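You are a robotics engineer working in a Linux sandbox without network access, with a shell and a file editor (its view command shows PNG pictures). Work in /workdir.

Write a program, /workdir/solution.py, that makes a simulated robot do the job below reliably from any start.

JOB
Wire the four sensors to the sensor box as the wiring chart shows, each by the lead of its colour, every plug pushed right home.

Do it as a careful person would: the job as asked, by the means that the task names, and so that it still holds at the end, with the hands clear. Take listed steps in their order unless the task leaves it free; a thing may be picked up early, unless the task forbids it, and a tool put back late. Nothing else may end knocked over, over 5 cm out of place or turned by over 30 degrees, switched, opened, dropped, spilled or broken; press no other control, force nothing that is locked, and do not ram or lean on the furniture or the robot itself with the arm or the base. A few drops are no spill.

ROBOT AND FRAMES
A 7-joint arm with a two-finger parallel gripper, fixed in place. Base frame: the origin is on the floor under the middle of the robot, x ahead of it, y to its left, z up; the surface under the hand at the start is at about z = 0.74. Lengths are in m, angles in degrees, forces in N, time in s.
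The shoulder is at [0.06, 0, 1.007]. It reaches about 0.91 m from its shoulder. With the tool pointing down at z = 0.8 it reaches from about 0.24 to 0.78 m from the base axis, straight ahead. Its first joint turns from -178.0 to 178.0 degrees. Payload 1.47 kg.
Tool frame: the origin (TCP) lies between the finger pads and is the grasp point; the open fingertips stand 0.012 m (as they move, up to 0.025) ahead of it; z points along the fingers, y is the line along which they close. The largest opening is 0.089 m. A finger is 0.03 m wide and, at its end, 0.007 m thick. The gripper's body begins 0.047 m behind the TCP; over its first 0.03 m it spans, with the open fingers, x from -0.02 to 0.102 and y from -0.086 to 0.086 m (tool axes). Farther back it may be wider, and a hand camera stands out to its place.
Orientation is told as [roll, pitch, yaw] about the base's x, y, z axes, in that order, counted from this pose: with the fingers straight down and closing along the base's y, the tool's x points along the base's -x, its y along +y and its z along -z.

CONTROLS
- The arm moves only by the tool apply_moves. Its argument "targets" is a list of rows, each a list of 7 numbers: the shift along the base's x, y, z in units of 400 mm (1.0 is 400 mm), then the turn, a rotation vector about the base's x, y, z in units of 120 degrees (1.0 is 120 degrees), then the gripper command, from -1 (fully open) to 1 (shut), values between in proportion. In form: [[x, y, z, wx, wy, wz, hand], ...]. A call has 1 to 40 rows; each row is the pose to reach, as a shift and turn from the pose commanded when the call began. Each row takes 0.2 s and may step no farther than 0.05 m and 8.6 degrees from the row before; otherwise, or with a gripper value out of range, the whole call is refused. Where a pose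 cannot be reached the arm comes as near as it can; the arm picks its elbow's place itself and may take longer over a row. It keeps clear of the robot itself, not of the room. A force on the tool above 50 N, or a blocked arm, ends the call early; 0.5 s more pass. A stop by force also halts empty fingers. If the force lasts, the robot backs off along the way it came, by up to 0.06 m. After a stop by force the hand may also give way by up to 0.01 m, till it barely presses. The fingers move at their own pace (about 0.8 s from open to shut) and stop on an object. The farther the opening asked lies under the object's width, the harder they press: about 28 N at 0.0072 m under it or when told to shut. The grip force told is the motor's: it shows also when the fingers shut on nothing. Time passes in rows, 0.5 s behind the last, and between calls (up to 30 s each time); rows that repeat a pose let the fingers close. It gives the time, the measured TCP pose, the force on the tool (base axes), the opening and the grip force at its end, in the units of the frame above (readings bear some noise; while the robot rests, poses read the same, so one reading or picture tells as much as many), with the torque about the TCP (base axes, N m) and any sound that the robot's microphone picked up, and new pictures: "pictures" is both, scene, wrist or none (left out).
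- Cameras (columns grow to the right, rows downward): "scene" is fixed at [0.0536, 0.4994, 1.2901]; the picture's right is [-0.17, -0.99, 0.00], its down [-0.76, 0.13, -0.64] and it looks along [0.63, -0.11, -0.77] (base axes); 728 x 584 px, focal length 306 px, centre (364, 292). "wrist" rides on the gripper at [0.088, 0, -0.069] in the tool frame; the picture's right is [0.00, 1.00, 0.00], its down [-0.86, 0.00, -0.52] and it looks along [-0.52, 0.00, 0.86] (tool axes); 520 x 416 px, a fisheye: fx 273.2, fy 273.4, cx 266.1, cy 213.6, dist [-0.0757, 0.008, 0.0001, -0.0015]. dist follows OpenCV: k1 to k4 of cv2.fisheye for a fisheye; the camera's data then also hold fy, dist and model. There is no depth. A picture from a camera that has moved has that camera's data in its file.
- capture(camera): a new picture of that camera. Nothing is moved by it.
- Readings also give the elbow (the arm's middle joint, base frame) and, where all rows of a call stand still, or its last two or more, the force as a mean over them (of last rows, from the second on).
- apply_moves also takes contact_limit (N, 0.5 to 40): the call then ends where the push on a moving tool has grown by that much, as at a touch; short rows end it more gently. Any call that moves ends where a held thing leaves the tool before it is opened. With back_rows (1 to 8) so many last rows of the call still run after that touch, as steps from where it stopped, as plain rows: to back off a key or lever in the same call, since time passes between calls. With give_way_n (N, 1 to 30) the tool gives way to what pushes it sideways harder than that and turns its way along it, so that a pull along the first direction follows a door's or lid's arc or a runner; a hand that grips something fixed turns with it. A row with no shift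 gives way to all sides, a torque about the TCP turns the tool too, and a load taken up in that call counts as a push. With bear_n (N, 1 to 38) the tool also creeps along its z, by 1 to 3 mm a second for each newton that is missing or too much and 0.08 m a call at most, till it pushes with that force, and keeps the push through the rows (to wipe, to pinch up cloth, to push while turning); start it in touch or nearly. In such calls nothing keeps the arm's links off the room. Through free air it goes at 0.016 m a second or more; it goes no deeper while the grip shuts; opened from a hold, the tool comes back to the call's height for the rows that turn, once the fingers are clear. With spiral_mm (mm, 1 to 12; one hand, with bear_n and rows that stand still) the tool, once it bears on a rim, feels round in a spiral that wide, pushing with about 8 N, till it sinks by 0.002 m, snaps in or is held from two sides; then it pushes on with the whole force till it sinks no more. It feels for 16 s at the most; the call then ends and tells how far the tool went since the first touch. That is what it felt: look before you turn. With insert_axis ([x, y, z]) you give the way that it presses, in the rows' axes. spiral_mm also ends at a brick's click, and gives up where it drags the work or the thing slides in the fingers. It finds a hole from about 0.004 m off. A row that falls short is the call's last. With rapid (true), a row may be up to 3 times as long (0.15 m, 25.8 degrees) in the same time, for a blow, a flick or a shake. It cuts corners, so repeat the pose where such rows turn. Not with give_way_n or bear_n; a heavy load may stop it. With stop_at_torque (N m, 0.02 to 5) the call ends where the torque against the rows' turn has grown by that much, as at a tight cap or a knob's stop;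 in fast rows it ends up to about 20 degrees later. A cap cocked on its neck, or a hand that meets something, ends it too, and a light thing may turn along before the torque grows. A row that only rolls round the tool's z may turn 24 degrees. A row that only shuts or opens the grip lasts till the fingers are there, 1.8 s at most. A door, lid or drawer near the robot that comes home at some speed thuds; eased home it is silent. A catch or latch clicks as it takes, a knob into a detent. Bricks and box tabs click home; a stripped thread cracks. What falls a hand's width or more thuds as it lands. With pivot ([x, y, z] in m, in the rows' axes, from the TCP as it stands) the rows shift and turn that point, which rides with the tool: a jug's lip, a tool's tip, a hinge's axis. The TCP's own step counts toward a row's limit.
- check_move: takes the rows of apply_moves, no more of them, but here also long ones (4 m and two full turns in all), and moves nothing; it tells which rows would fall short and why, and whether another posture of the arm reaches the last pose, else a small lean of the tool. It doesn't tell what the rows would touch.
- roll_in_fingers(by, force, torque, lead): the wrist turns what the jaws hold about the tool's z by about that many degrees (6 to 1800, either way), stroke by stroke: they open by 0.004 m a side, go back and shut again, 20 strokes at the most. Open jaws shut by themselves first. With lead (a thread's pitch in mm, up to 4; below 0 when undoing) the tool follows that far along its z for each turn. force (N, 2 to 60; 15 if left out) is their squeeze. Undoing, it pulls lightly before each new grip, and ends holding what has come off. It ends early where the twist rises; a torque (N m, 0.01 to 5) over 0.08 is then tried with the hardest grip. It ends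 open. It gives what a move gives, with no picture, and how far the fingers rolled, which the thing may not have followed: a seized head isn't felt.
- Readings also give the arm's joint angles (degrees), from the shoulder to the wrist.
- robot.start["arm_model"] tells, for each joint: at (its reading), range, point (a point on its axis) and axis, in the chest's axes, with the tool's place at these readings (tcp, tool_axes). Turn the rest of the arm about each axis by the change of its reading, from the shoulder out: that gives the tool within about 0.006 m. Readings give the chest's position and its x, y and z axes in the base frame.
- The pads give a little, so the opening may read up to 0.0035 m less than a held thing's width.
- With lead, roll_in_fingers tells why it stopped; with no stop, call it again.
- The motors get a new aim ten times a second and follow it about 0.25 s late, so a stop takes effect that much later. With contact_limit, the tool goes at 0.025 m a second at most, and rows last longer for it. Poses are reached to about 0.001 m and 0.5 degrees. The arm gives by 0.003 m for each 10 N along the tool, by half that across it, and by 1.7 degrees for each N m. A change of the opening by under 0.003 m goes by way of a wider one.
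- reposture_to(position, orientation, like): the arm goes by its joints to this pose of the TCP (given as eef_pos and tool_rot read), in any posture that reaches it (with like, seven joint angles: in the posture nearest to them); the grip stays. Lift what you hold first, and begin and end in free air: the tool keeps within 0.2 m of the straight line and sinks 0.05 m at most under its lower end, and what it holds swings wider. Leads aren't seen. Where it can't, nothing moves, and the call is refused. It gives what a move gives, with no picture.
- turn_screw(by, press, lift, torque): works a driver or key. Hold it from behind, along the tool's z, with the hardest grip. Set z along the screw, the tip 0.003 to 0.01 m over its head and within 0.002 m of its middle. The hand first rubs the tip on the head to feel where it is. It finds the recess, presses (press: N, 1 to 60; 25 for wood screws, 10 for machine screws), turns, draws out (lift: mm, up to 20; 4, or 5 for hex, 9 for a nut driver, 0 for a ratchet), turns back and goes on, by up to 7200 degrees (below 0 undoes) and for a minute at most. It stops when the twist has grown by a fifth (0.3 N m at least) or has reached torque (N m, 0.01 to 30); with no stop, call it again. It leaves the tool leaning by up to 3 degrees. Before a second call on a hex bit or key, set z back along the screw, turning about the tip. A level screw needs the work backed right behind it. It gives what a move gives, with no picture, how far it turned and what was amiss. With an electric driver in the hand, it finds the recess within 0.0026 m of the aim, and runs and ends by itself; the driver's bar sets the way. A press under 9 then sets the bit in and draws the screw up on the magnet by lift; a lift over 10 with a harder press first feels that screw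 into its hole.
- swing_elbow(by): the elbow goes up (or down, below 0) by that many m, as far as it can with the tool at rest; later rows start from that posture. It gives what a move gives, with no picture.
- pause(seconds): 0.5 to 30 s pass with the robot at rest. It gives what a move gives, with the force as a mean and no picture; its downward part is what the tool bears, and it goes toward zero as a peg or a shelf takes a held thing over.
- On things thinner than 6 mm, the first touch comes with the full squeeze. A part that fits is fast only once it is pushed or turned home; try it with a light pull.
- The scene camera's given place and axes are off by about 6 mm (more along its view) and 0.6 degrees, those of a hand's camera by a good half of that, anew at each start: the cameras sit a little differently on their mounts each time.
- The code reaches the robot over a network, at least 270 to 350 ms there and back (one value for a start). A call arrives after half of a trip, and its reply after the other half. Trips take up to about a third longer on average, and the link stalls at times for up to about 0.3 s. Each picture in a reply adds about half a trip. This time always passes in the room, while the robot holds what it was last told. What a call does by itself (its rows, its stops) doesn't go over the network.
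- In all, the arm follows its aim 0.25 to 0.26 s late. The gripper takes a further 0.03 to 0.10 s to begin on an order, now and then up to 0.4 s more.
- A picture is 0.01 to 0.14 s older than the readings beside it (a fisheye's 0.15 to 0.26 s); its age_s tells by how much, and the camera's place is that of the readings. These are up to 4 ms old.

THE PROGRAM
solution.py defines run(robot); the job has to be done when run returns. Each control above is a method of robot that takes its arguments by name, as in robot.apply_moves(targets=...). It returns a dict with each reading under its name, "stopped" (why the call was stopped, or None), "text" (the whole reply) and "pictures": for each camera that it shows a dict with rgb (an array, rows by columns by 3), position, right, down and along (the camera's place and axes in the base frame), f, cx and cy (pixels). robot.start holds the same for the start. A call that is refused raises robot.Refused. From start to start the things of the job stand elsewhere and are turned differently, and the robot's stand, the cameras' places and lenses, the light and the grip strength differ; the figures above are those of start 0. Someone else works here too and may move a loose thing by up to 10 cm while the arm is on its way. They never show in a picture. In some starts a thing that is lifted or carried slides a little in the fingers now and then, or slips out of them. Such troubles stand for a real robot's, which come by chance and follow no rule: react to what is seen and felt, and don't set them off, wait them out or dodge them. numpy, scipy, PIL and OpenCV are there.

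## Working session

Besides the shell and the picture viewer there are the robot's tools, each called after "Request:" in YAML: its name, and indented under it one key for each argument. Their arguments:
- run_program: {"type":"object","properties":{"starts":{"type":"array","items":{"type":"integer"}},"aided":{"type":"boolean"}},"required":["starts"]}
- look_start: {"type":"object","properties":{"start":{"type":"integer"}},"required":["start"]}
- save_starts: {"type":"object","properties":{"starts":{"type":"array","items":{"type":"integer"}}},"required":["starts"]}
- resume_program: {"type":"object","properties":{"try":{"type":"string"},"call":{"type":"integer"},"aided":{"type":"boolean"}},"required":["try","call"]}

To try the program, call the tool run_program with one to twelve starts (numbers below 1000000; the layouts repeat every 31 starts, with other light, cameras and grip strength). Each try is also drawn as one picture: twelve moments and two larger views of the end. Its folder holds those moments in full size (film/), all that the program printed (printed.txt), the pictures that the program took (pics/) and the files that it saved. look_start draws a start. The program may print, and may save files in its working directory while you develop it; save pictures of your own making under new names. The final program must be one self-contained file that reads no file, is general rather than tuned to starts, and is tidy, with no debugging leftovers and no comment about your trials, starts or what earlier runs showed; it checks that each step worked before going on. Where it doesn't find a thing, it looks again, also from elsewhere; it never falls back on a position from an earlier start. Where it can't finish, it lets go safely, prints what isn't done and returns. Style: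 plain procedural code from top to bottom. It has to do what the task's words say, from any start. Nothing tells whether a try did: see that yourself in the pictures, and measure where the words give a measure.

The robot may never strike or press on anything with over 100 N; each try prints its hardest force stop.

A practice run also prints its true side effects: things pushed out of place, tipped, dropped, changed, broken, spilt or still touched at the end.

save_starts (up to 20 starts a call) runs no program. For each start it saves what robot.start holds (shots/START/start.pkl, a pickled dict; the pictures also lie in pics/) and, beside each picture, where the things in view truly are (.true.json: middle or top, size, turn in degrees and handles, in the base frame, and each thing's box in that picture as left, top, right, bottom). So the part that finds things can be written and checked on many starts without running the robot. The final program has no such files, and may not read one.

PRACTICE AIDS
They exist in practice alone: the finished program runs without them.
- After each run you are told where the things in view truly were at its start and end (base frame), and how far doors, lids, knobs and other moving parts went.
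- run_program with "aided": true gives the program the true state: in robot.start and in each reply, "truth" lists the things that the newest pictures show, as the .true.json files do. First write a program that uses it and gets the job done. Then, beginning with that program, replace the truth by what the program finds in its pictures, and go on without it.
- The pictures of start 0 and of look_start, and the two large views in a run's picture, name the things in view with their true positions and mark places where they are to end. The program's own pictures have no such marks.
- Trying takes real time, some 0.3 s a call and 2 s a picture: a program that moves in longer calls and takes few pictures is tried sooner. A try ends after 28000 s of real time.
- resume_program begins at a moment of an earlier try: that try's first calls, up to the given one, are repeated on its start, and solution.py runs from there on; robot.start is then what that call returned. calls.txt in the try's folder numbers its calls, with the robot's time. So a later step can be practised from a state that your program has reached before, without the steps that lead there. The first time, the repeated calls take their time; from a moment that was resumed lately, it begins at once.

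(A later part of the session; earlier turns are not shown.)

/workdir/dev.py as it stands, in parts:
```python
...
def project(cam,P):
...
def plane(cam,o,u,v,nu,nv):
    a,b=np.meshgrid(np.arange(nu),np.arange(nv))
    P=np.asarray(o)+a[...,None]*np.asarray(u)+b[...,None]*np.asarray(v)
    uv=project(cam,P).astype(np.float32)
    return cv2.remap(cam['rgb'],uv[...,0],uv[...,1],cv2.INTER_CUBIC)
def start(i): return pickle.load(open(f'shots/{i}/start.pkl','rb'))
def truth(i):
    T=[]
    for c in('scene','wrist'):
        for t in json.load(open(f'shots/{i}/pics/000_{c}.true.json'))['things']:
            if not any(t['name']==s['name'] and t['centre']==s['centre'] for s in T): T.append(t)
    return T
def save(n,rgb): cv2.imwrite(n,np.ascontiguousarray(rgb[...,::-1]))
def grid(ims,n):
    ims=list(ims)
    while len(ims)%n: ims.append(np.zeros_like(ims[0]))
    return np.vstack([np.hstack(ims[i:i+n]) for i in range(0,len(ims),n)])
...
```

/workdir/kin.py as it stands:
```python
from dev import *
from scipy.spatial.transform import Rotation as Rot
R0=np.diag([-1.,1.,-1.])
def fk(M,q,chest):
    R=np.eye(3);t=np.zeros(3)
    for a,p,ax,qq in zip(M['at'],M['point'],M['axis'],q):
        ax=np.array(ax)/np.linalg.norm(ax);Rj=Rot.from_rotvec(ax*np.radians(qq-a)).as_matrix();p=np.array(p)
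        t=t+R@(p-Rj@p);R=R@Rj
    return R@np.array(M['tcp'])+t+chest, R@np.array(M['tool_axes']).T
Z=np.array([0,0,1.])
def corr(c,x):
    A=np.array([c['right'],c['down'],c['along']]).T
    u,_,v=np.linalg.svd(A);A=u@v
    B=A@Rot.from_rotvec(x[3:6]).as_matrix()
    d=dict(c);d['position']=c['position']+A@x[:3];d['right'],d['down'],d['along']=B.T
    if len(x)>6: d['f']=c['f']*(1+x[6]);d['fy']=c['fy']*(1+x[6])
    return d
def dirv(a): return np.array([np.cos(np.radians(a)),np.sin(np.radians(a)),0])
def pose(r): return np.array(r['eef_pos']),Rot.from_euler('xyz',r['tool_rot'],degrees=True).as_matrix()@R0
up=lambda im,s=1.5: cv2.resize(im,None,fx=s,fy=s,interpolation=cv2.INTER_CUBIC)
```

Request:
run_program:
  starts: [2,5,6,10,12,15,20,23]

```text
start 2: the program ran to its end; ended at 8 s after 3 calls; force stops 0; side effects: none; picture: runs/007_start2/film.png
truly, at the start (base frame, m): green lead middle [0.701, 0.224, 0.743]; green plug middle [0.582, 0.247, 0.747], turned -100.0 degrees; green plug middle [0.589, 0.292, 0.747], turned 82.0 degrees; yellow lead middle [0.56, 0.181, 0.743]; yellow plug middle [0.442, 0.231, 0.747], turned 61.0 degrees; yellow plug middle [0.467, 0.269, 0.747], turned 57.0 degrees; purple lead middle [0.305, 0.43, 0.743]; purple plug middle [0.377, 0.325, 0.747], turned 46.0 degrees; purple plug middle [0.41, 0.357, 0.747], turned 47.0 degrees; orange lead middle [0.426, 0.467, 0.743]; orange plug middle [0.489, 0.356, 0.747], turned 42.0 degrees; orange plug middle [0.525, 0.385, 0.747], turned 41.0 degrees; blue case middle [0.785, 0.042, 0.748], turned -42.0 degrees
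truly, at the end (base frame, m): green lead middle [0.701, 0.224, 0.743]; green plug middle [0.582, 0.247, 0.747], turned -100.0 degrees; green plug middle [0.589, 0.292, 0.747], turned 82.0 degrees; yellow lead middle [0.56, 0.181, 0.743]; yellow plug middle [0.442, 0.231, 0.747], turned 61.0 degrees; yellow plug middle [0.467, 0.269, 0.747], turned 57.0 degrees; purple lead middle [0.305, 0.43, 0.743]; purple plug middle [0.377, 0.325, 0.747], turned 46.0 degrees; purple plug middle [0.41, 0.357, 0.747], turned 47.0 degrees; orange lead middle [0.426, 0.467, 0.743]; orange plug middle [0.489, 0.356, 0.747], turned 42.0 degrees; orange plug middle [0.525, 0.385, 0.747], turned 41.0 degrees; wiring chart middle [0.796, 0.506, 0.873], turned -54.0 degrees
repost time_s=4.2 eef_po=[0.3434, 0.3438, 1.0393] tool_r=[0.2, 45.2, -135.0] ft_for=[0.5, -0.3, 0.1] grippe=0.0887 finger=0.1 joint =[35.3, -33.3, 17.9, 155.1, 13.7, 12.3, -2.7] stoppe=None
[0.4152 0.4152 1.0115] time_s=7.7 eef_po=[0.4136, 0.4145, 1.0122] tool_r=[0.2, 65.8, -134.8] ft_for=[0.1, -0.6, 0.3] grippe=0.0887 finger=0.0 joint =[25.5, -0.3, 30.3, 149.6, 16.8, -36.0, -9.2] stoppe=None

start 5: the program ran to its end; ended at 7 s after 3 calls; force stops 0; side effects: none; picture: runs/007_start5/film.png
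truly, at the start (base frame, m): green lead middle [0.7, 0.196, 0.743]; green plug middle [0.583, 0.25, 0.747], turned -128.0 degrees; green plug middle [0.609, 0.288, 0.747], turned 56.0 degrees; yellow lead middle [0.62, 0.037, 0.742]; yellow plug middle [0.55, 0.145, 0.747], turned 22.0 degrees; yellow plug middle [0.593, 0.162, 0.747], turned 22.0 degrees; purple lead middle [0.333, 0.319, 0.742]; purple plug middle [0.44, 0.249, 0.747], turned -112.0 degrees; purple plug middle [0.458, 0.292, 0.747], turned -112.0 degrees; orange lead middle [0.398, 0.454, 0.743]; orange plug middle [0.484, 0.359, 0.747], turned 55.0 degrees; orange plug middle [0.512, 0.396, 0.747], turned 53.0 degrees
truly, at the end (base frame, m): green lead middle [0.7, 0.196, 0.743]; green plug middle [0.583, 0.25, 0.747], turned -128.0 degrees; green plug middle [0.609, 0.288, 0.747], turned 56.0 degrees; yellow lead middle [0.62, 0.037, 0.742]; yellow plug middle [0.55, 0.145, 0.747], turned 22.0 degrees; yellow plug middle [0.593, 0.162, 0.747], turned 22.0 degrees; purple lead middle [0.333, 0.319, 0.742]; purple plug middle [0.44, 0.249, 0.747], turned -112.0 degrees; purple plug middle [0.458, 0.292, 0.747], turned -112.0 degrees; orange lead middle [0.398, 0.454, 0.743]; orange plug middle [0.484, 0.359, 0.747], turned 55.0 degrees; orange plug middle [0.512, 0.396, 0.747], turned 53.0 degrees
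repost time_s=3.1 eef_po=[0.3436, 0.3441, 1.0388] tool_r=[0.3, 44.8, -135.0] ft_for=[-0.1, 0.1, -0.2] grippe=0.0885 finger=0.1 joint =[33.7, -33.4, 19.8, 154.6, 16.0, 13.1, -4.3] stoppe=None
[0.4152 0.4152 1.0115] time_s=6.3 eef_po=[0.4174, 0.4147, 1.0127] tool_r=[-0.6, 65.9, -135.1] ft_for=[1.2, 0.4, 1.1] grippe=0.0885 finger=0.0 joint =[33.9, 0.0, 20.6, 149.4, 14.1, -35.8, -7.6] stoppe=None

start 6: the program ran to its end; ended at 7 s after 3 calls; force stops 0; side effects: none; picture: runs/007_start6/film.png
truly, at the start (base frame, m): green lead middle [0.602, 0.065, 0.745]; green plug middle [0.53, 0.171, 0.748], turned -141.0 degrees; green plug middle [0.573, 0.189, 0.747], turned -157.0 degrees; yellow lead middle [0.537, 0.102, 0.743]; yellow plug middle [0.423, 0.154, 0.747], turned 52.0 degrees; yellow plug middle [0.447, 0.195, 0.747], turned 153.0 degrees; purple lead middle [0.215, 0.372, 0.743]; purple plug middle [0.276, 0.259, 0.747], turned 40.0 degrees; purple plug middle [0.312, 0.288, 0.747], turned -149.0 degrees; orange lead middle [0.354, 0.441, 0.743]; orange plug middle [0.401, 0.331, 0.747], turned 20.0 degrees; orange plug middle [0.445, 0.346, 0.747], turned 20.0 degrees; wiring chart middle [0.733, 0.455, 0.873], turned -34.0 degrees
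truly, at the end (base frame, m): green lead middle [0.602, 0.065, 0.745]; green plug middle [0.53, 0.171, 0.748], turned -141.0 degrees; yellow lead middle [0.537, 0.102, 0.743]; yellow plug middle [0.423, 0.154, 0.747], turned 52.0 degrees; yellow plug middle [0.447, 0.195, 0.747], turned 153.0 degrees; purple lead middle [0.215, 0.372, 0.743]; purple plug middle [0.276, 0.259, 0.747], turned 40.0 degrees; purple plug middle [0.312, 0.288, 0.747], turned -149.0 degrees; orange lead middle [0.354, 0.441, 0.743]; orange plug middle [0.401, 0.331, 0.747], turned 20.0 degrees; orange plug middle [0.445, 0.346, 0.747], turned 20.0 degrees; wiring chart middle [0.733, 0.455, 0.873], turned -34.0 degrees; sensor carton middle [0.699, 0.684, 1.19], turned -47.0 degrees; sensor carton middle [0.643, 0.735, 1.19], turned -42.0 degrees; sensor carton middle [0.755, 0.633, 1.19], turned -45.0 degrees
repost time_s=3.8 eef_po=[0.3436, 0.344, 1.0393] tool_r=[0.1, 45.2, -134.9] ft_for=[-0.6, 0.9, 0.4] grippe=0.0887 finger=0.1 joint =[34.5, -33.4, 19.0, 155.0, 15.8, 12.4, -4.3] stoppe=None
[0.4152 0.4152 1.0115] time_s=7.1 eef_po=[0.4174, 0.4152, 1.0108] tool_r=[0.1, 65.7, -134.8] ft_for=[-0.2, -0.6, 0.0] grippe=0.0887 finger=0.0 joint =[30.0, 0.4, 25.2, 149.1, 15.9, -35.9, -9.0] stoppe=None

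start 10: the program ran to its end; ended at 7 s after 3 calls; force stops 0; side effects: none; picture: runs/007_start10/film.png
truly, at the start (base frame, m): green lead middle [0.593, 0.262, 0.743]; green plug middle [0.503, 0.354, 0.747], turned -149.0 degrees; green plug middle [0.541, 0.379, 0.747], turned 36.0 degrees; yellow lead middle [0.566, 0.128, 0.743]; yellow plug middle [0.461, 0.203, 0.747], turned 48.0 degrees; yellow plug middle [0.494, 0.235, 0.747], turned 45.0 degrees; purple lead middle [0.374, 0.425, 0.743]; purple plug middle [0.392, 0.298, 0.747], turned 20.0 degrees; purple plug middle [0.436, 0.313, 0.747], turned 25.0 degrees; orange lead middle [0.334, 0.588, 0.743]; orange plug middle [0.374, 0.469, 0.747], turned -150.0 degrees; orange plug middle [0.416, 0.488, 0.747], turned 25.0 degrees
truly, at the end (base frame, m): green lead middle [0.593, 0.262, 0.743]; green plug middle [0.503, 0.354, 0.747], turned -149.0 degrees; green plug middle [0.541, 0.379, 0.747], turned 36.0 degrees; yellow lead middle [0.566, 0.128, 0.743]; yellow plug middle [0.461, 0.203, 0.747], turned 48.0 degrees; yellow plug middle [0.494, 0.235, 0.747], turned 45.0 degrees; purple lead middle [0.374, 0.425, 0.743]; purple plug middle [0.392, 0.298, 0.747], turned 20.0 degrees; purple plug middle [0.436, 0.313, 0.747], turned 25.0 degrees; orange lead middle [0.334, 0.588, 0.743]; orange plug middle [0.374, 0.469, 0.747], turned -150.0 degrees; orange plug middle [0.416, 0.488, 0.747], turned 25.0 degrees; wiring chart middle [0.741, 0.604, 0.873], turned -54.0 degrees
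repost time_s=3.6 eef_po=[0.344, 0.3438, 1.0395] tool_r=[0.2, 45.0, -134.8] ft_for=[0.3, 0.7, -0.2] grippe=0.0888 finger=0.0 joint =[35.0, -33.2, 18.1, 154.8, 14.5, 12.6, -3.6] stoppe=None
[0.4152 0.4152 1.0115] time_s=6.9 eef_po=[0.4153, 0.4144, 1.0093] tool_r=[-0.9, 65.8, -135.9] ft_for=[-0.1, -0.5, 0.1] grippe=0.0888 finger=0.0 joint =[28.4, 0.4, 27.1, 149.5, 16.1, -36.5, -8.6] stoppe=None

start 12: the program ran to its end; ended at 7 s after 3 calls; force stops 0; side effects: none; picture: runs/007_start12/film.png
truly, at the start (base frame, m): green lead middle [0.636, 0.116, 0.743]; green plug middle [0.562, 0.221, 0.747], turned -158.0 degrees; green plug middle [0.603, 0.241, 0.747], turned 27.0 degrees; yellow lead middle [0.616, 0.015, 0.743]; yellow plug middle [0.527, 0.108, 0.747], turned 38.0 degrees; yellow plug middle [0.566, 0.133, 0.747], turned 35.0 degrees; purple lead middle [0.311, 0.49, 0.743]; purple plug middle [0.384, 0.385, 0.747], turned -136.0 degrees; purple plug middle [0.416, 0.417, 0.747], turned -136.0 degrees; orange lead middle [0.359, 0.337, 0.743]; orange plug middle [0.459, 0.257, 0.747], turned 64.0 degrees; orange plug middle [0.481, 0.297, 0.747], turned 62.0 degrees
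truly, at the end (base frame, m): green lead middle [0.636, 0.116, 0.743]; green plug middle [0.603, 0.241, 0.747], turned 27.0 degrees; yellow lead middle [0.616, 0.015, 0.743]; yellow plug middle [0.527, 0.108, 0.747], turned 38.0 degrees; yellow plug middle [0.566, 0.133, 0.747], turned 35.0 degrees; purple lead middle [0.311, 0.49, 0.743]; purple plug middle [0.384, 0.385, 0.747], turned -136.0 degrees; purple plug middle [0.416, 0.417, 0.747], turned -136.0 degrees; orange lead middle [0.359, 0.337, 0.743]; orange plug middle [0.481, 0.297, 0.747], turned 62.0 degrees; wiring chart middle [0.799, 0.445, 0.873], turned -36.0 degrees
repost time_s=3.6 eef_po=[0.3438, 0.3437, 1.0389] tool_r=[-0.1, 45.2, -135.1] ft_for=[0.2, -0.1, 0.4] grippe=0.0888 finger=0.0 joint =[35.1, -33.3, 18.1, 155.0, 14.8, 12.4, -3.7] stoppe=None
[0.4152 0.4152 1.0115] time_s=6.8 eef_po=[0.4155, 0.4171, 1.0124] tool_r=[-0.1, 66.1, -135.3] ft_for=[0.1, 0.2, 0.3] grippe=0.0888 finger=0.2 joint =[26.6, 0.6, 29.7, 148.9, 18.1, -36.4, -10.2] stoppe=None

start 15: the program ran to its end; ended at 6 s after 3 calls; force stops 0; side effects: none; picture: runs/007_start15/film.png
truly, at the start (base frame, m): green lead middle [0.541, 0.33, 0.744]; green plug middle [0.46, 0.401, 0.747], turned -121.0 degrees; green plug middle [0.483, 0.441, 0.747], turned 60.0 degrees; yellow lead middle [0.56, 0.266, 0.743]; yellow plug middle [0.433, 0.278, 0.747], turned 81.0 degrees; yellow plug middle [0.445, 0.322, 0.748], turned -14.0 degrees; purple lead middle [0.174, 0.51, 0.743]; purple plug middle [0.27, 0.424, 0.747], turned 60.0 degrees; purple plug middle [0.294, 0.463, 0.747], turned 61.0 degrees; orange lead middle [0.232, 0.572, 0.743]; orange plug middle [0.344, 0.51, 0.747], turned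 73.0 degrees; orange plug middle [0.359, 0.553, 0.747], turned 72.0 degrees
truly, at the end (base frame, m): green lead middle [0.541, 0.33, 0.744]; green plug middle [0.46, 0.401, 0.747], turned -121.0 degrees; green plug middle [0.483, 0.441, 0.747], turned 60.0 degrees; yellow lead middle [0.56, 0.266, 0.743]; yellow plug middle [0.433, 0.278, 0.747], turned 81.0 degrees; yellow plug middle [0.445, 0.322, 0.748], turned -14.0 degrees; purple lead middle [0.174, 0.51, 0.743]; purple plug middle [0.27, 0.424, 0.747], turned 60.0 degrees; purple plug middle [0.294, 0.463, 0.747], turned 61.0 degrees; orange lead middle [0.232, 0.572, 0.743]; orange plug middle [0.344, 0.51, 0.747], turned 73.0 degrees; orange plug middle [0.359, 0.553, 0.747], turned 72.0 degrees; wiring chart middle [0.694, 0.679, 0.873], turned -63.0 degrees
repost time_s=2.5 eef_po=[0.3439, 0.3446, 1.0389] tool_r=[-0.2, 44.8, -135.1] ft_for=[-1.3, 0.8, 0.7] grippe=0.0886 finger=0.0 joint =[35.0, -33.1, 18.2, 154.6, 14.9, 13.0, -3.7] stoppe=None
[0.4152 0.4152 1.0115] time_s=5.7 eef_po=[0.413, 0.4168, 1.0128] tool_r=[0.2, 66.1, -135.1] ft_for=[-0.3, -0.1, 0.1] grippe=0.0886 finger=0.1 joint =[25.0, 0.2, 31.8, 149.2, 18.8, -36.5, -10.6] stoppe=None

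start 20: the program ran to its end; ended at 8 s after 3 calls; force stops 0; side effects: none; picture: runs/007_start20/film.png
truly, at the start (base frame, m): green lead middle [0.694, 0.113, 0.745]; green plug middle [0.631, 0.224, 0.747], turned 21.0 degrees; green plug middle [0.678, 0.242, 0.747], turned 13.0 degrees; yellow lead middle [0.706, 0.085, 0.745]; yellow plug middle [0.578, 0.111, 0.748], turned 66.0 degrees; yellow plug middle [0.601, 0.154, 0.748], turned -19.0 degrees; purple lead middle [0.303, 0.418, 0.745]; purple plug middle [0.377, 0.311, 0.748], turned -66.0 degrees; purple plug middle [0.399, 0.34, 0.748], turned 16.0 degrees; orange lead middle [0.396, 0.354, 0.743]; orange plug middle [0.496, 0.273, 0.747], turned -119.0 degrees; orange plug middle [0.518, 0.314, 0.747], turned 60.0 degrees
truly, at the end (base frame, m): green lead middle [0.694, 0.113, 0.745]; green plug middle [0.631, 0.224, 0.747], turned 21.0 degrees; green plug middle [0.678, 0.242, 0.747], turned 13.0 degrees; yellow lead middle [0.706, 0.085, 0.745]; yellow plug middle [0.601, 0.154, 0.748], turned -19.0 degrees; purple lead middle [0.303, 0.418, 0.745]; purple plug middle [0.377, 0.311, 0.748], turned -66.0 degrees; purple plug middle [0.399, 0.34, 0.748], turned 16.0 degrees; orange lead middle [0.396, 0.354, 0.743]; orange plug middle [0.496, 0.273, 0.747], turned -119.0 degrees; orange plug middle [0.518, 0.314, 0.747], turned 60.0 degrees; wiring chart middle [0.813, 0.444, 0.873], turned -48.0 degrees
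repost time_s=4.1 eef_po=[0.3441, 0.3441, 1.0395] tool_r=[0.1, 45.3, -135.0] ft_for=[0.6, -1.4, 0.5] grippe=0.089 finger=0.0 joint =[34.8, -33.3, 18.6, 155.0, 15.0, 12.3, -3.7] stoppe=None
[0.4152 0.4152 1.0115] time_s=7.5 eef_po=[0.415, 0.4157, 1.0121] tool_r=[0.6, 65.7, -134.3] ft_for=[1.0, -0.5, -0.4] grippe=0.089 finger=0.1 joint =[28.2, 0.1, 27.7, 149.2, 17.0, -35.8, -9.7] stoppe=None

start 23: the program ran to its end; ended at 6 s after 3 calls; force stops 0; side effects: none; picture: runs/007_start23/film.png
truly, at the start (base frame, m): green lead middle [0.499, 0.219, 0.744]; green plug middle [0.402, 0.303, 0.747], turned -137.0 degrees; green plug middle [0.427, 0.322, 0.747], turned -134.0 degrees; yellow lead middle [0.467, 0.165, 0.744]; yellow plug middle [0.348, 0.205, 0.747], turned 65.0 degrees; yellow plug middle [0.357, 0.228, 0.747], turned 71.0 degrees; purple lead middle [0.251, 0.425, 0.752]; purple plug middle [0.333, 0.339, 0.747], turned -135.0 degrees; purple plug middle [0.366, 0.373, 0.747], turned 45.0 degrees; orange lead middle [0.125, 0.521, 0.743]; orange plug middle [0.232, 0.451, 0.747], turned -130.0 degrees; orange plug middle [0.25, 0.493, 0.747], turned 69.0 degrees
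truly, at the end (base frame, m): green lead middle [0.499, 0.219, 0.744]; green plug middle [0.402, 0.303, 0.747], turned -137.0 degrees; green plug middle [0.427, 0.322, 0.747], turned -134.0 degrees; yellow lead middle [0.467, 0.165, 0.744]; yellow plug middle [0.348, 0.205, 0.747], turned 65.0 degrees; yellow plug middle [0.357, 0.228, 0.747], turned 71.0 degrees; purple lead middle [0.251, 0.425, 0.752]; purple plug middle [0.333, 0.339, 0.747], turned -135.0 degrees; purple plug middle [0.366, 0.373, 0.747], turned 45.0 degrees; orange lead middle [0.125, 0.521, 0.743]; orange plug middle [0.232, 0.451, 0.747], turned -130.0 degrees; orange plug middle [0.25, 0.493, 0.747], turned 69.0 degrees; wiring chart middle [0.529, 0.647, 0.873], turned -48.0 degrees; sensor carton middle [0.662, 0.715, 1.19], turned -41.0 degrees; sensor carton middle [0.718, 0.665, 1.19], turned -49.0 degrees; sensor carton middle [0.614, 0.775, 1.19], turned -45.0 degrees
repost time_s=2.9 eef_po=[0.3442, 0.3437, 1.0393] tool_r=[0.3, 45.1, -134.9] ft_for=[0.0, -0.6, 0.3] grippe=0.0888 finger=0.1 joint =[33.9, -33.5, 19.5, 154.8, 16.2, 12.6, -4.6] stoppe=None
[0.4152 0.4152 1.0115] time_s=6.1 eef_po=[0.4154, 0.4158, 1.0106] tool_r=[-1.0, 66.0, -135.8] ft_for=[-0.7, -0.7, 0.0] grippe=0.0888 finger=0.0 joint =[29.7, 0.5, 25.7, 149.4, 15.6, -36.6, -8.3] stoppe=None
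```

```bash
cd /workdir; cat runs/00[7-9]*/printed.txt runs/01*/printed.txt | sed 's/ft_for.*finger=[0-9.]*//' | cut -c1-200 | head -8; python3 -c "
from kin import *
import glob
ims=[]
for d in sorted(glob.glob('runs/*'))[-8:][:6]:
    ims+=[r['pictures']['wrist']['rgb'] for r in pickle.load(open(d+'/log.pkl','rb')) if r.get('pictures')]
save('v/a.png',grid(ims,4))
"
```

```text
repost time_s=3.6 eef_po=[0.344, 0.3438, 1.0395] tool_r=[0.2, 45.0, -134.8]  joint =[35.0, -33.2, 18.1, 154.8, 14.5, 12.6, -3.6] stoppe=None
[0.4152 0.4152 1.0115] time_s=6.9 eef_po=[0.4153, 0.4144, 1.0093] tool_r=[-0.9, 65.8, -135.9]  joint =[28.4, 0.4, 27.1, 149.5, 16.1, -36.5, -8.6] stoppe=None
repost time_s=3.6 eef_po=[0.3438, 0.3437, 1.0389] tool_r=[-0.1, 45.2, -135.1]  joint =[35.1, -33.3, 18.1, 155.0, 14.8, 12.4, -3.7] stoppe=None
[0.4152 0.4152 1.0115] time_s=6.8 eef_po=[0.4155, 0.4171, 1.0124] tool_r=[-0.1, 66.1, -135.3]  joint =[26.6, 0.6, 29.7, 148.9, 18.1, -36.4, -10.2] stoppe=None
repost time_s=2.5 eef_po=[0.3439, 0.3446, 1.0389] tool_r=[-0.2, 44.8, -135.1]  joint =[35.0, -33.1, 18.2, 154.6, 14.9, 13.0, -3.7] stoppe=None
[0.4152 0.4152 1.0115] time_s=5.7 eef_po=[0.413, 0.4168, 1.0128] tool_r=[0.2, 66.1, -135.1]  joint =[25.0, 0.2, 31.8, 149.2, 18.8, -36.5, -10.6] stoppe=None
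repost time_s=4.2 eef_po=[0.3434, 0.3438, 1.0393] tool_r=[0.2, 45.2, -135.0]  joint =[35.3, -33.3, 17.9, 155.1, 13.7, 12.3, -2.7] stoppe=None
[0.4152 0.4152 1.0115] time_s=7.7 eef_po=[0.4136, 0.4145, 1.0122] tool_r=[0.2, 65.8, -134.8]  joint =[25.5, -0.3, 30.3, 149.6, 16.8, -36.0, -9.2] stoppe=Nonecat: 'runs/01*/printed.txt': No such file or directory
```

View /workdir/v/a.png

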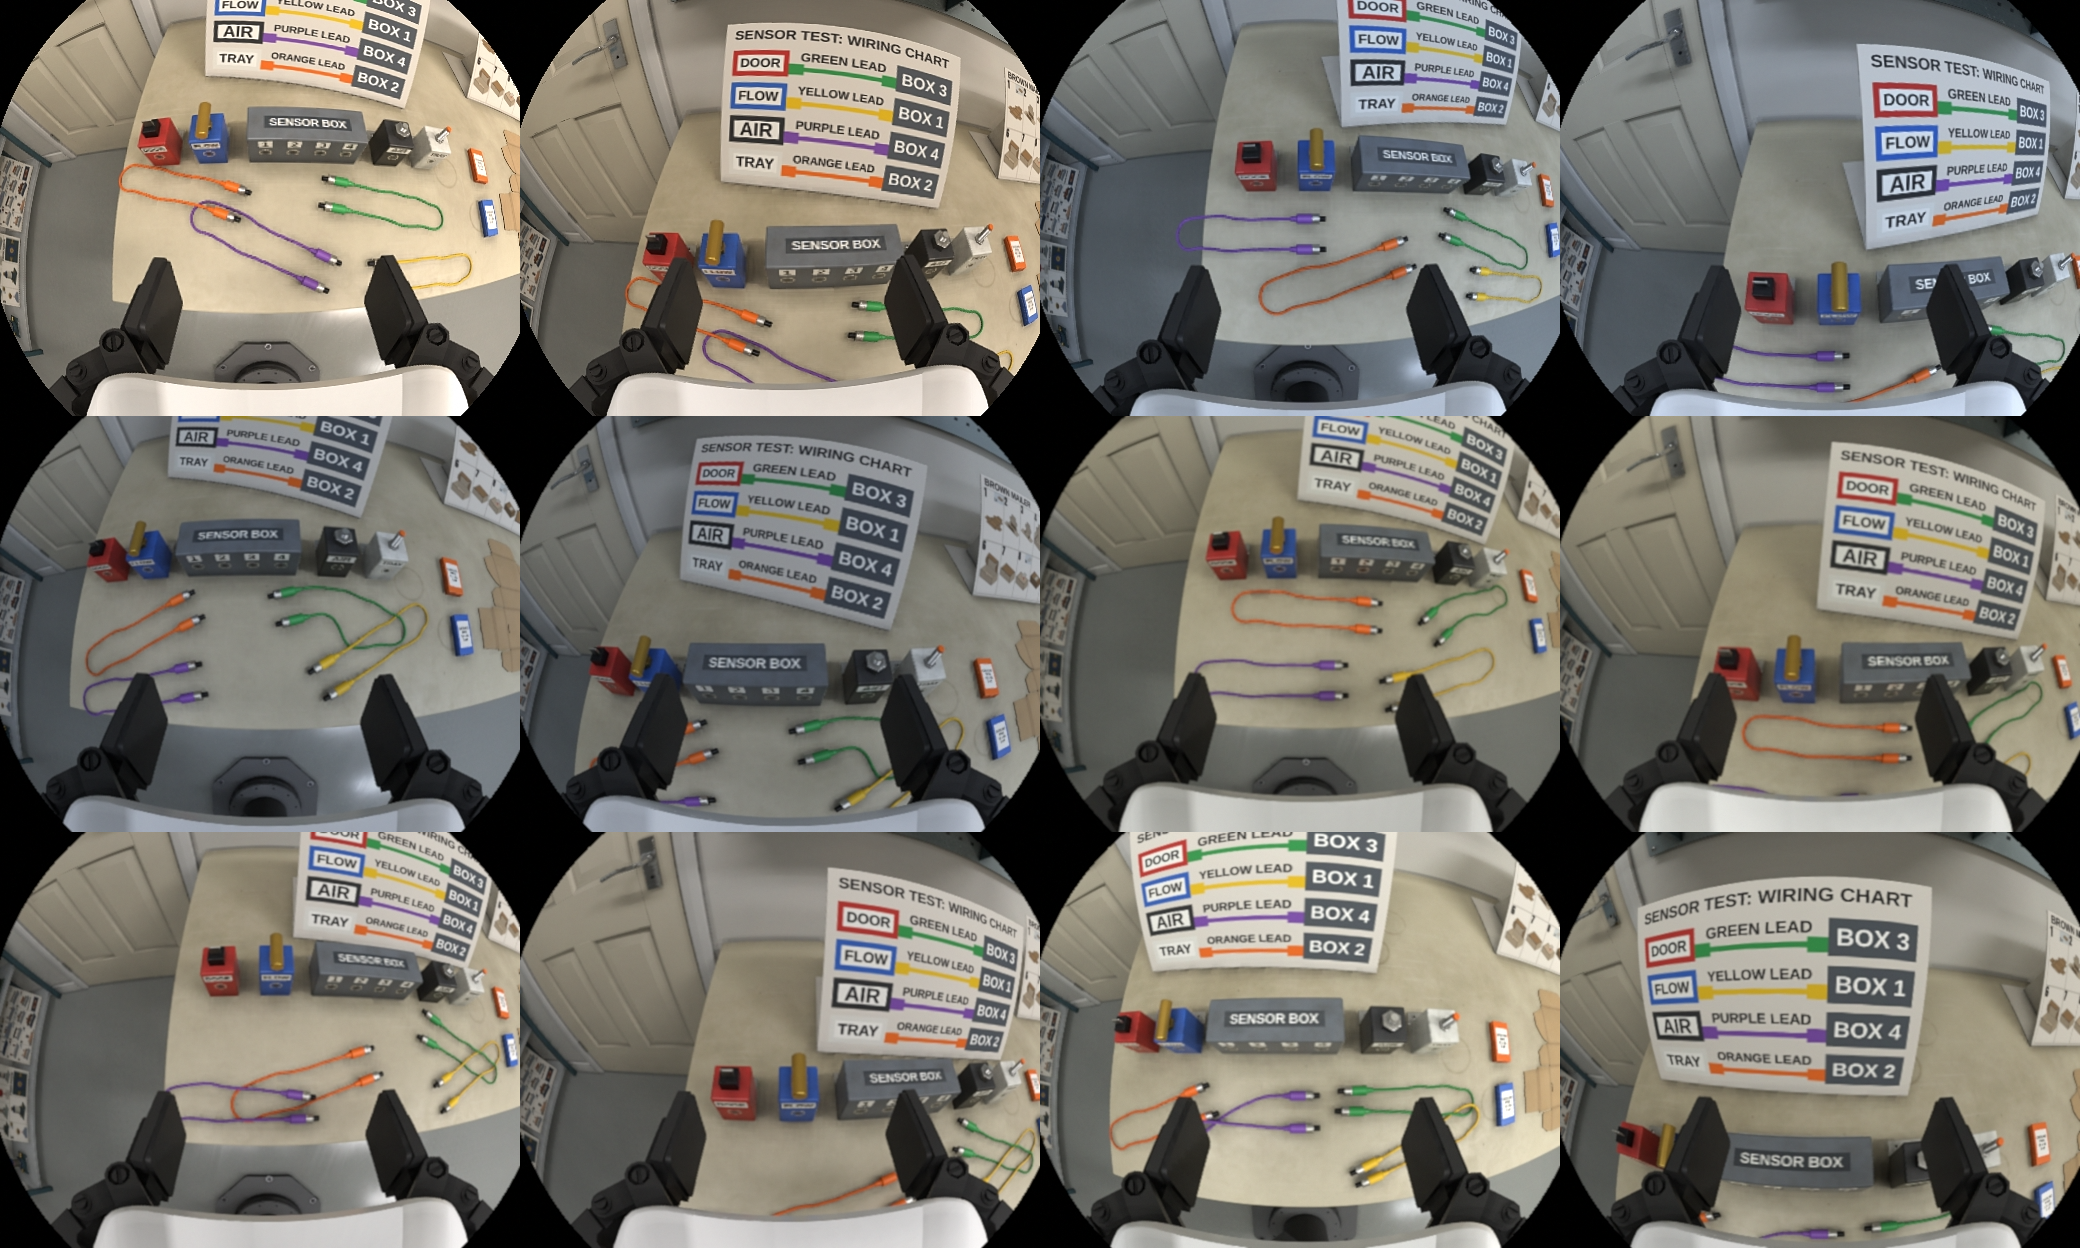

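```bash
cd /workdir; cat > col.py <<'E'
from kin import *
import glob
out={}
for i in range(34):
    d=start(i);c=d['pictures']['wrist'];T=truth(i);rgb=c['rgb']
    P=np.array([t['centre'] for t in T if 'plug' in t['name']]);m=P.mean(0)
    g=np.random.default_rng(0).uniform(-.1,.1,(500,3))*[1,1,0]+m*[1,1,0]+0.74*Z
    uv=project(c,g).round().astype(int);ok=(uv[:,0]>0)&(uv[:,0]<520)&(uv[:,1]>0)&(uv[:,1]<416)
    px=rgb[uv[ok,1],uv[ok,0]];px=px[px.max(1)>70];tab=np.median(px,0)
    im=(rgb/tab*[190,180,160]).astype(np.float32)/255
    hsv=cv2.cvtColor(im,cv2.COLOR_RGB2HSV)
    print(i,tab,(tab/tab[1]).round(2),end=' ')
    for col,h0 in(('orange',18),('yellow',47),('green',135),('purple',275)):
        mk=np.zeros((416,520),bool)
        for t in json.load(open(f'shots/{i}/pics/000_wrist.true.json'))['things']:
            if t['name']==col+' plug':
                l,tp,r,b=np.maximum(t['box'],0);mk[tp:b,l:r]=1
        v=hsv[mk&(hsv[...,1]>0.38)&(hsv[...,2]>0.2)]
        if len(v)>30: v=v[v[:,1]>np.median(v[:,1])];print(col[0],np.median(v[:,0]).round(),np.median(v[:,1]).round(2),np.median(v[:,2]).round(2),end=' | ')
    print()
E
python3 col.py | head -22; python3 -c "
from kin import *
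x,S=pickle.load(open('cal0.pkl','rb'))
log=pickle.load(open('runs/004_start0/log.pkl','rb'))
V=[r for r in log if 'wrist' in (r.get('pictures') or {})]
V5=[r for r in pickle.load(open('runs/005_start0/log.pkl','rb')) if 'wrist' in (r.get('pictures') or {})]
n=dirv(45);t=dirv(-45);o=S[2:6].mean(0)-0.04*Z
ims=[]
def ticks(im):
    im=im.copy()
    for i in range(0,im.shape[1],20): cv2.line(im,(i,0),(i,6 if i%100 else 14),(255,0,0),1)
    for i in range(0,im.shape[0],20): cv2.line(im,(0,i),(6 if i%100 else 14,i),(255,0,0),1);cv2.line(im,(im.shape[1]-8,i),(im.shape[1],i),(255,0,0),1)
    return im
c=corr(V[1]['pictures']['wrist'],x)
ims.append(ticks(plane(c,o-0.3*t+0.15*Z,t*0.0005,-Z*0.0005,1200,320)))
ims.append(ticks(plane(c,o-0.3*t+0.15*Z+0.025*n,t*0.0005,-Z*0.0005,1200,200)))
c=corr(V[0]['pictures']['wrist'],x)
ims.append(ticks(plane(c,o-0.3*t+0.08*Z+0.1*n,t*0.0005,-n*0.0005,1200,260)))
save('v/a.png',up(np.vstack(ims),1.4))
"
```

```text
0 [186. 172. 153.] [1.08 1.   0.89] o 20.0 0.76 0.93 | y 47.0 0.73 0.97 | g 132.0 0.52 0.62 | p 270.0 0.5 0.7 | 
1 [188. 169. 137.] [1.11 1.   0.81] o 21.0 0.74 0.84 | y 48.0 0.75 0.9 | g 134.0 0.56 0.56 | p 269.0 0.51 0.71 | 
2 [172.  160.5 133. ] [1.07 1.   0.83] o 20.0 0.71 0.85 | y 46.0 0.71 0.89 | g 133.0 0.48 0.61 | p 268.0 0.49 0.68 | 
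3 [153. 153. 144.] [1.   1.   0.94] o 19.0 0.78 0.87 | y 46.0 0.7 1.02 | g 135.0 0.55 0.57 | p 270.0 0.51 0.7 | 
4 [168. 172. 158.] [0.98 1.   0.92] o 19.0 0.68 0.88 | y 45.0 0.7 0.92 | g 134.0 0.51 0.6 | p 269.0 0.47 0.65 | 
5 [164. 156. 135.] [1.05 1.   0.87] o 19.0 0.74 0.9 | Traceback (most recent call last):
  File "/workdir/col.py", line 17, in <module>
    l,tp,r,b=np.maximum(t['box'],0);mk[tp:b,l:r]=1
                        ~^^^^^^^
KeyError: 'box'
```

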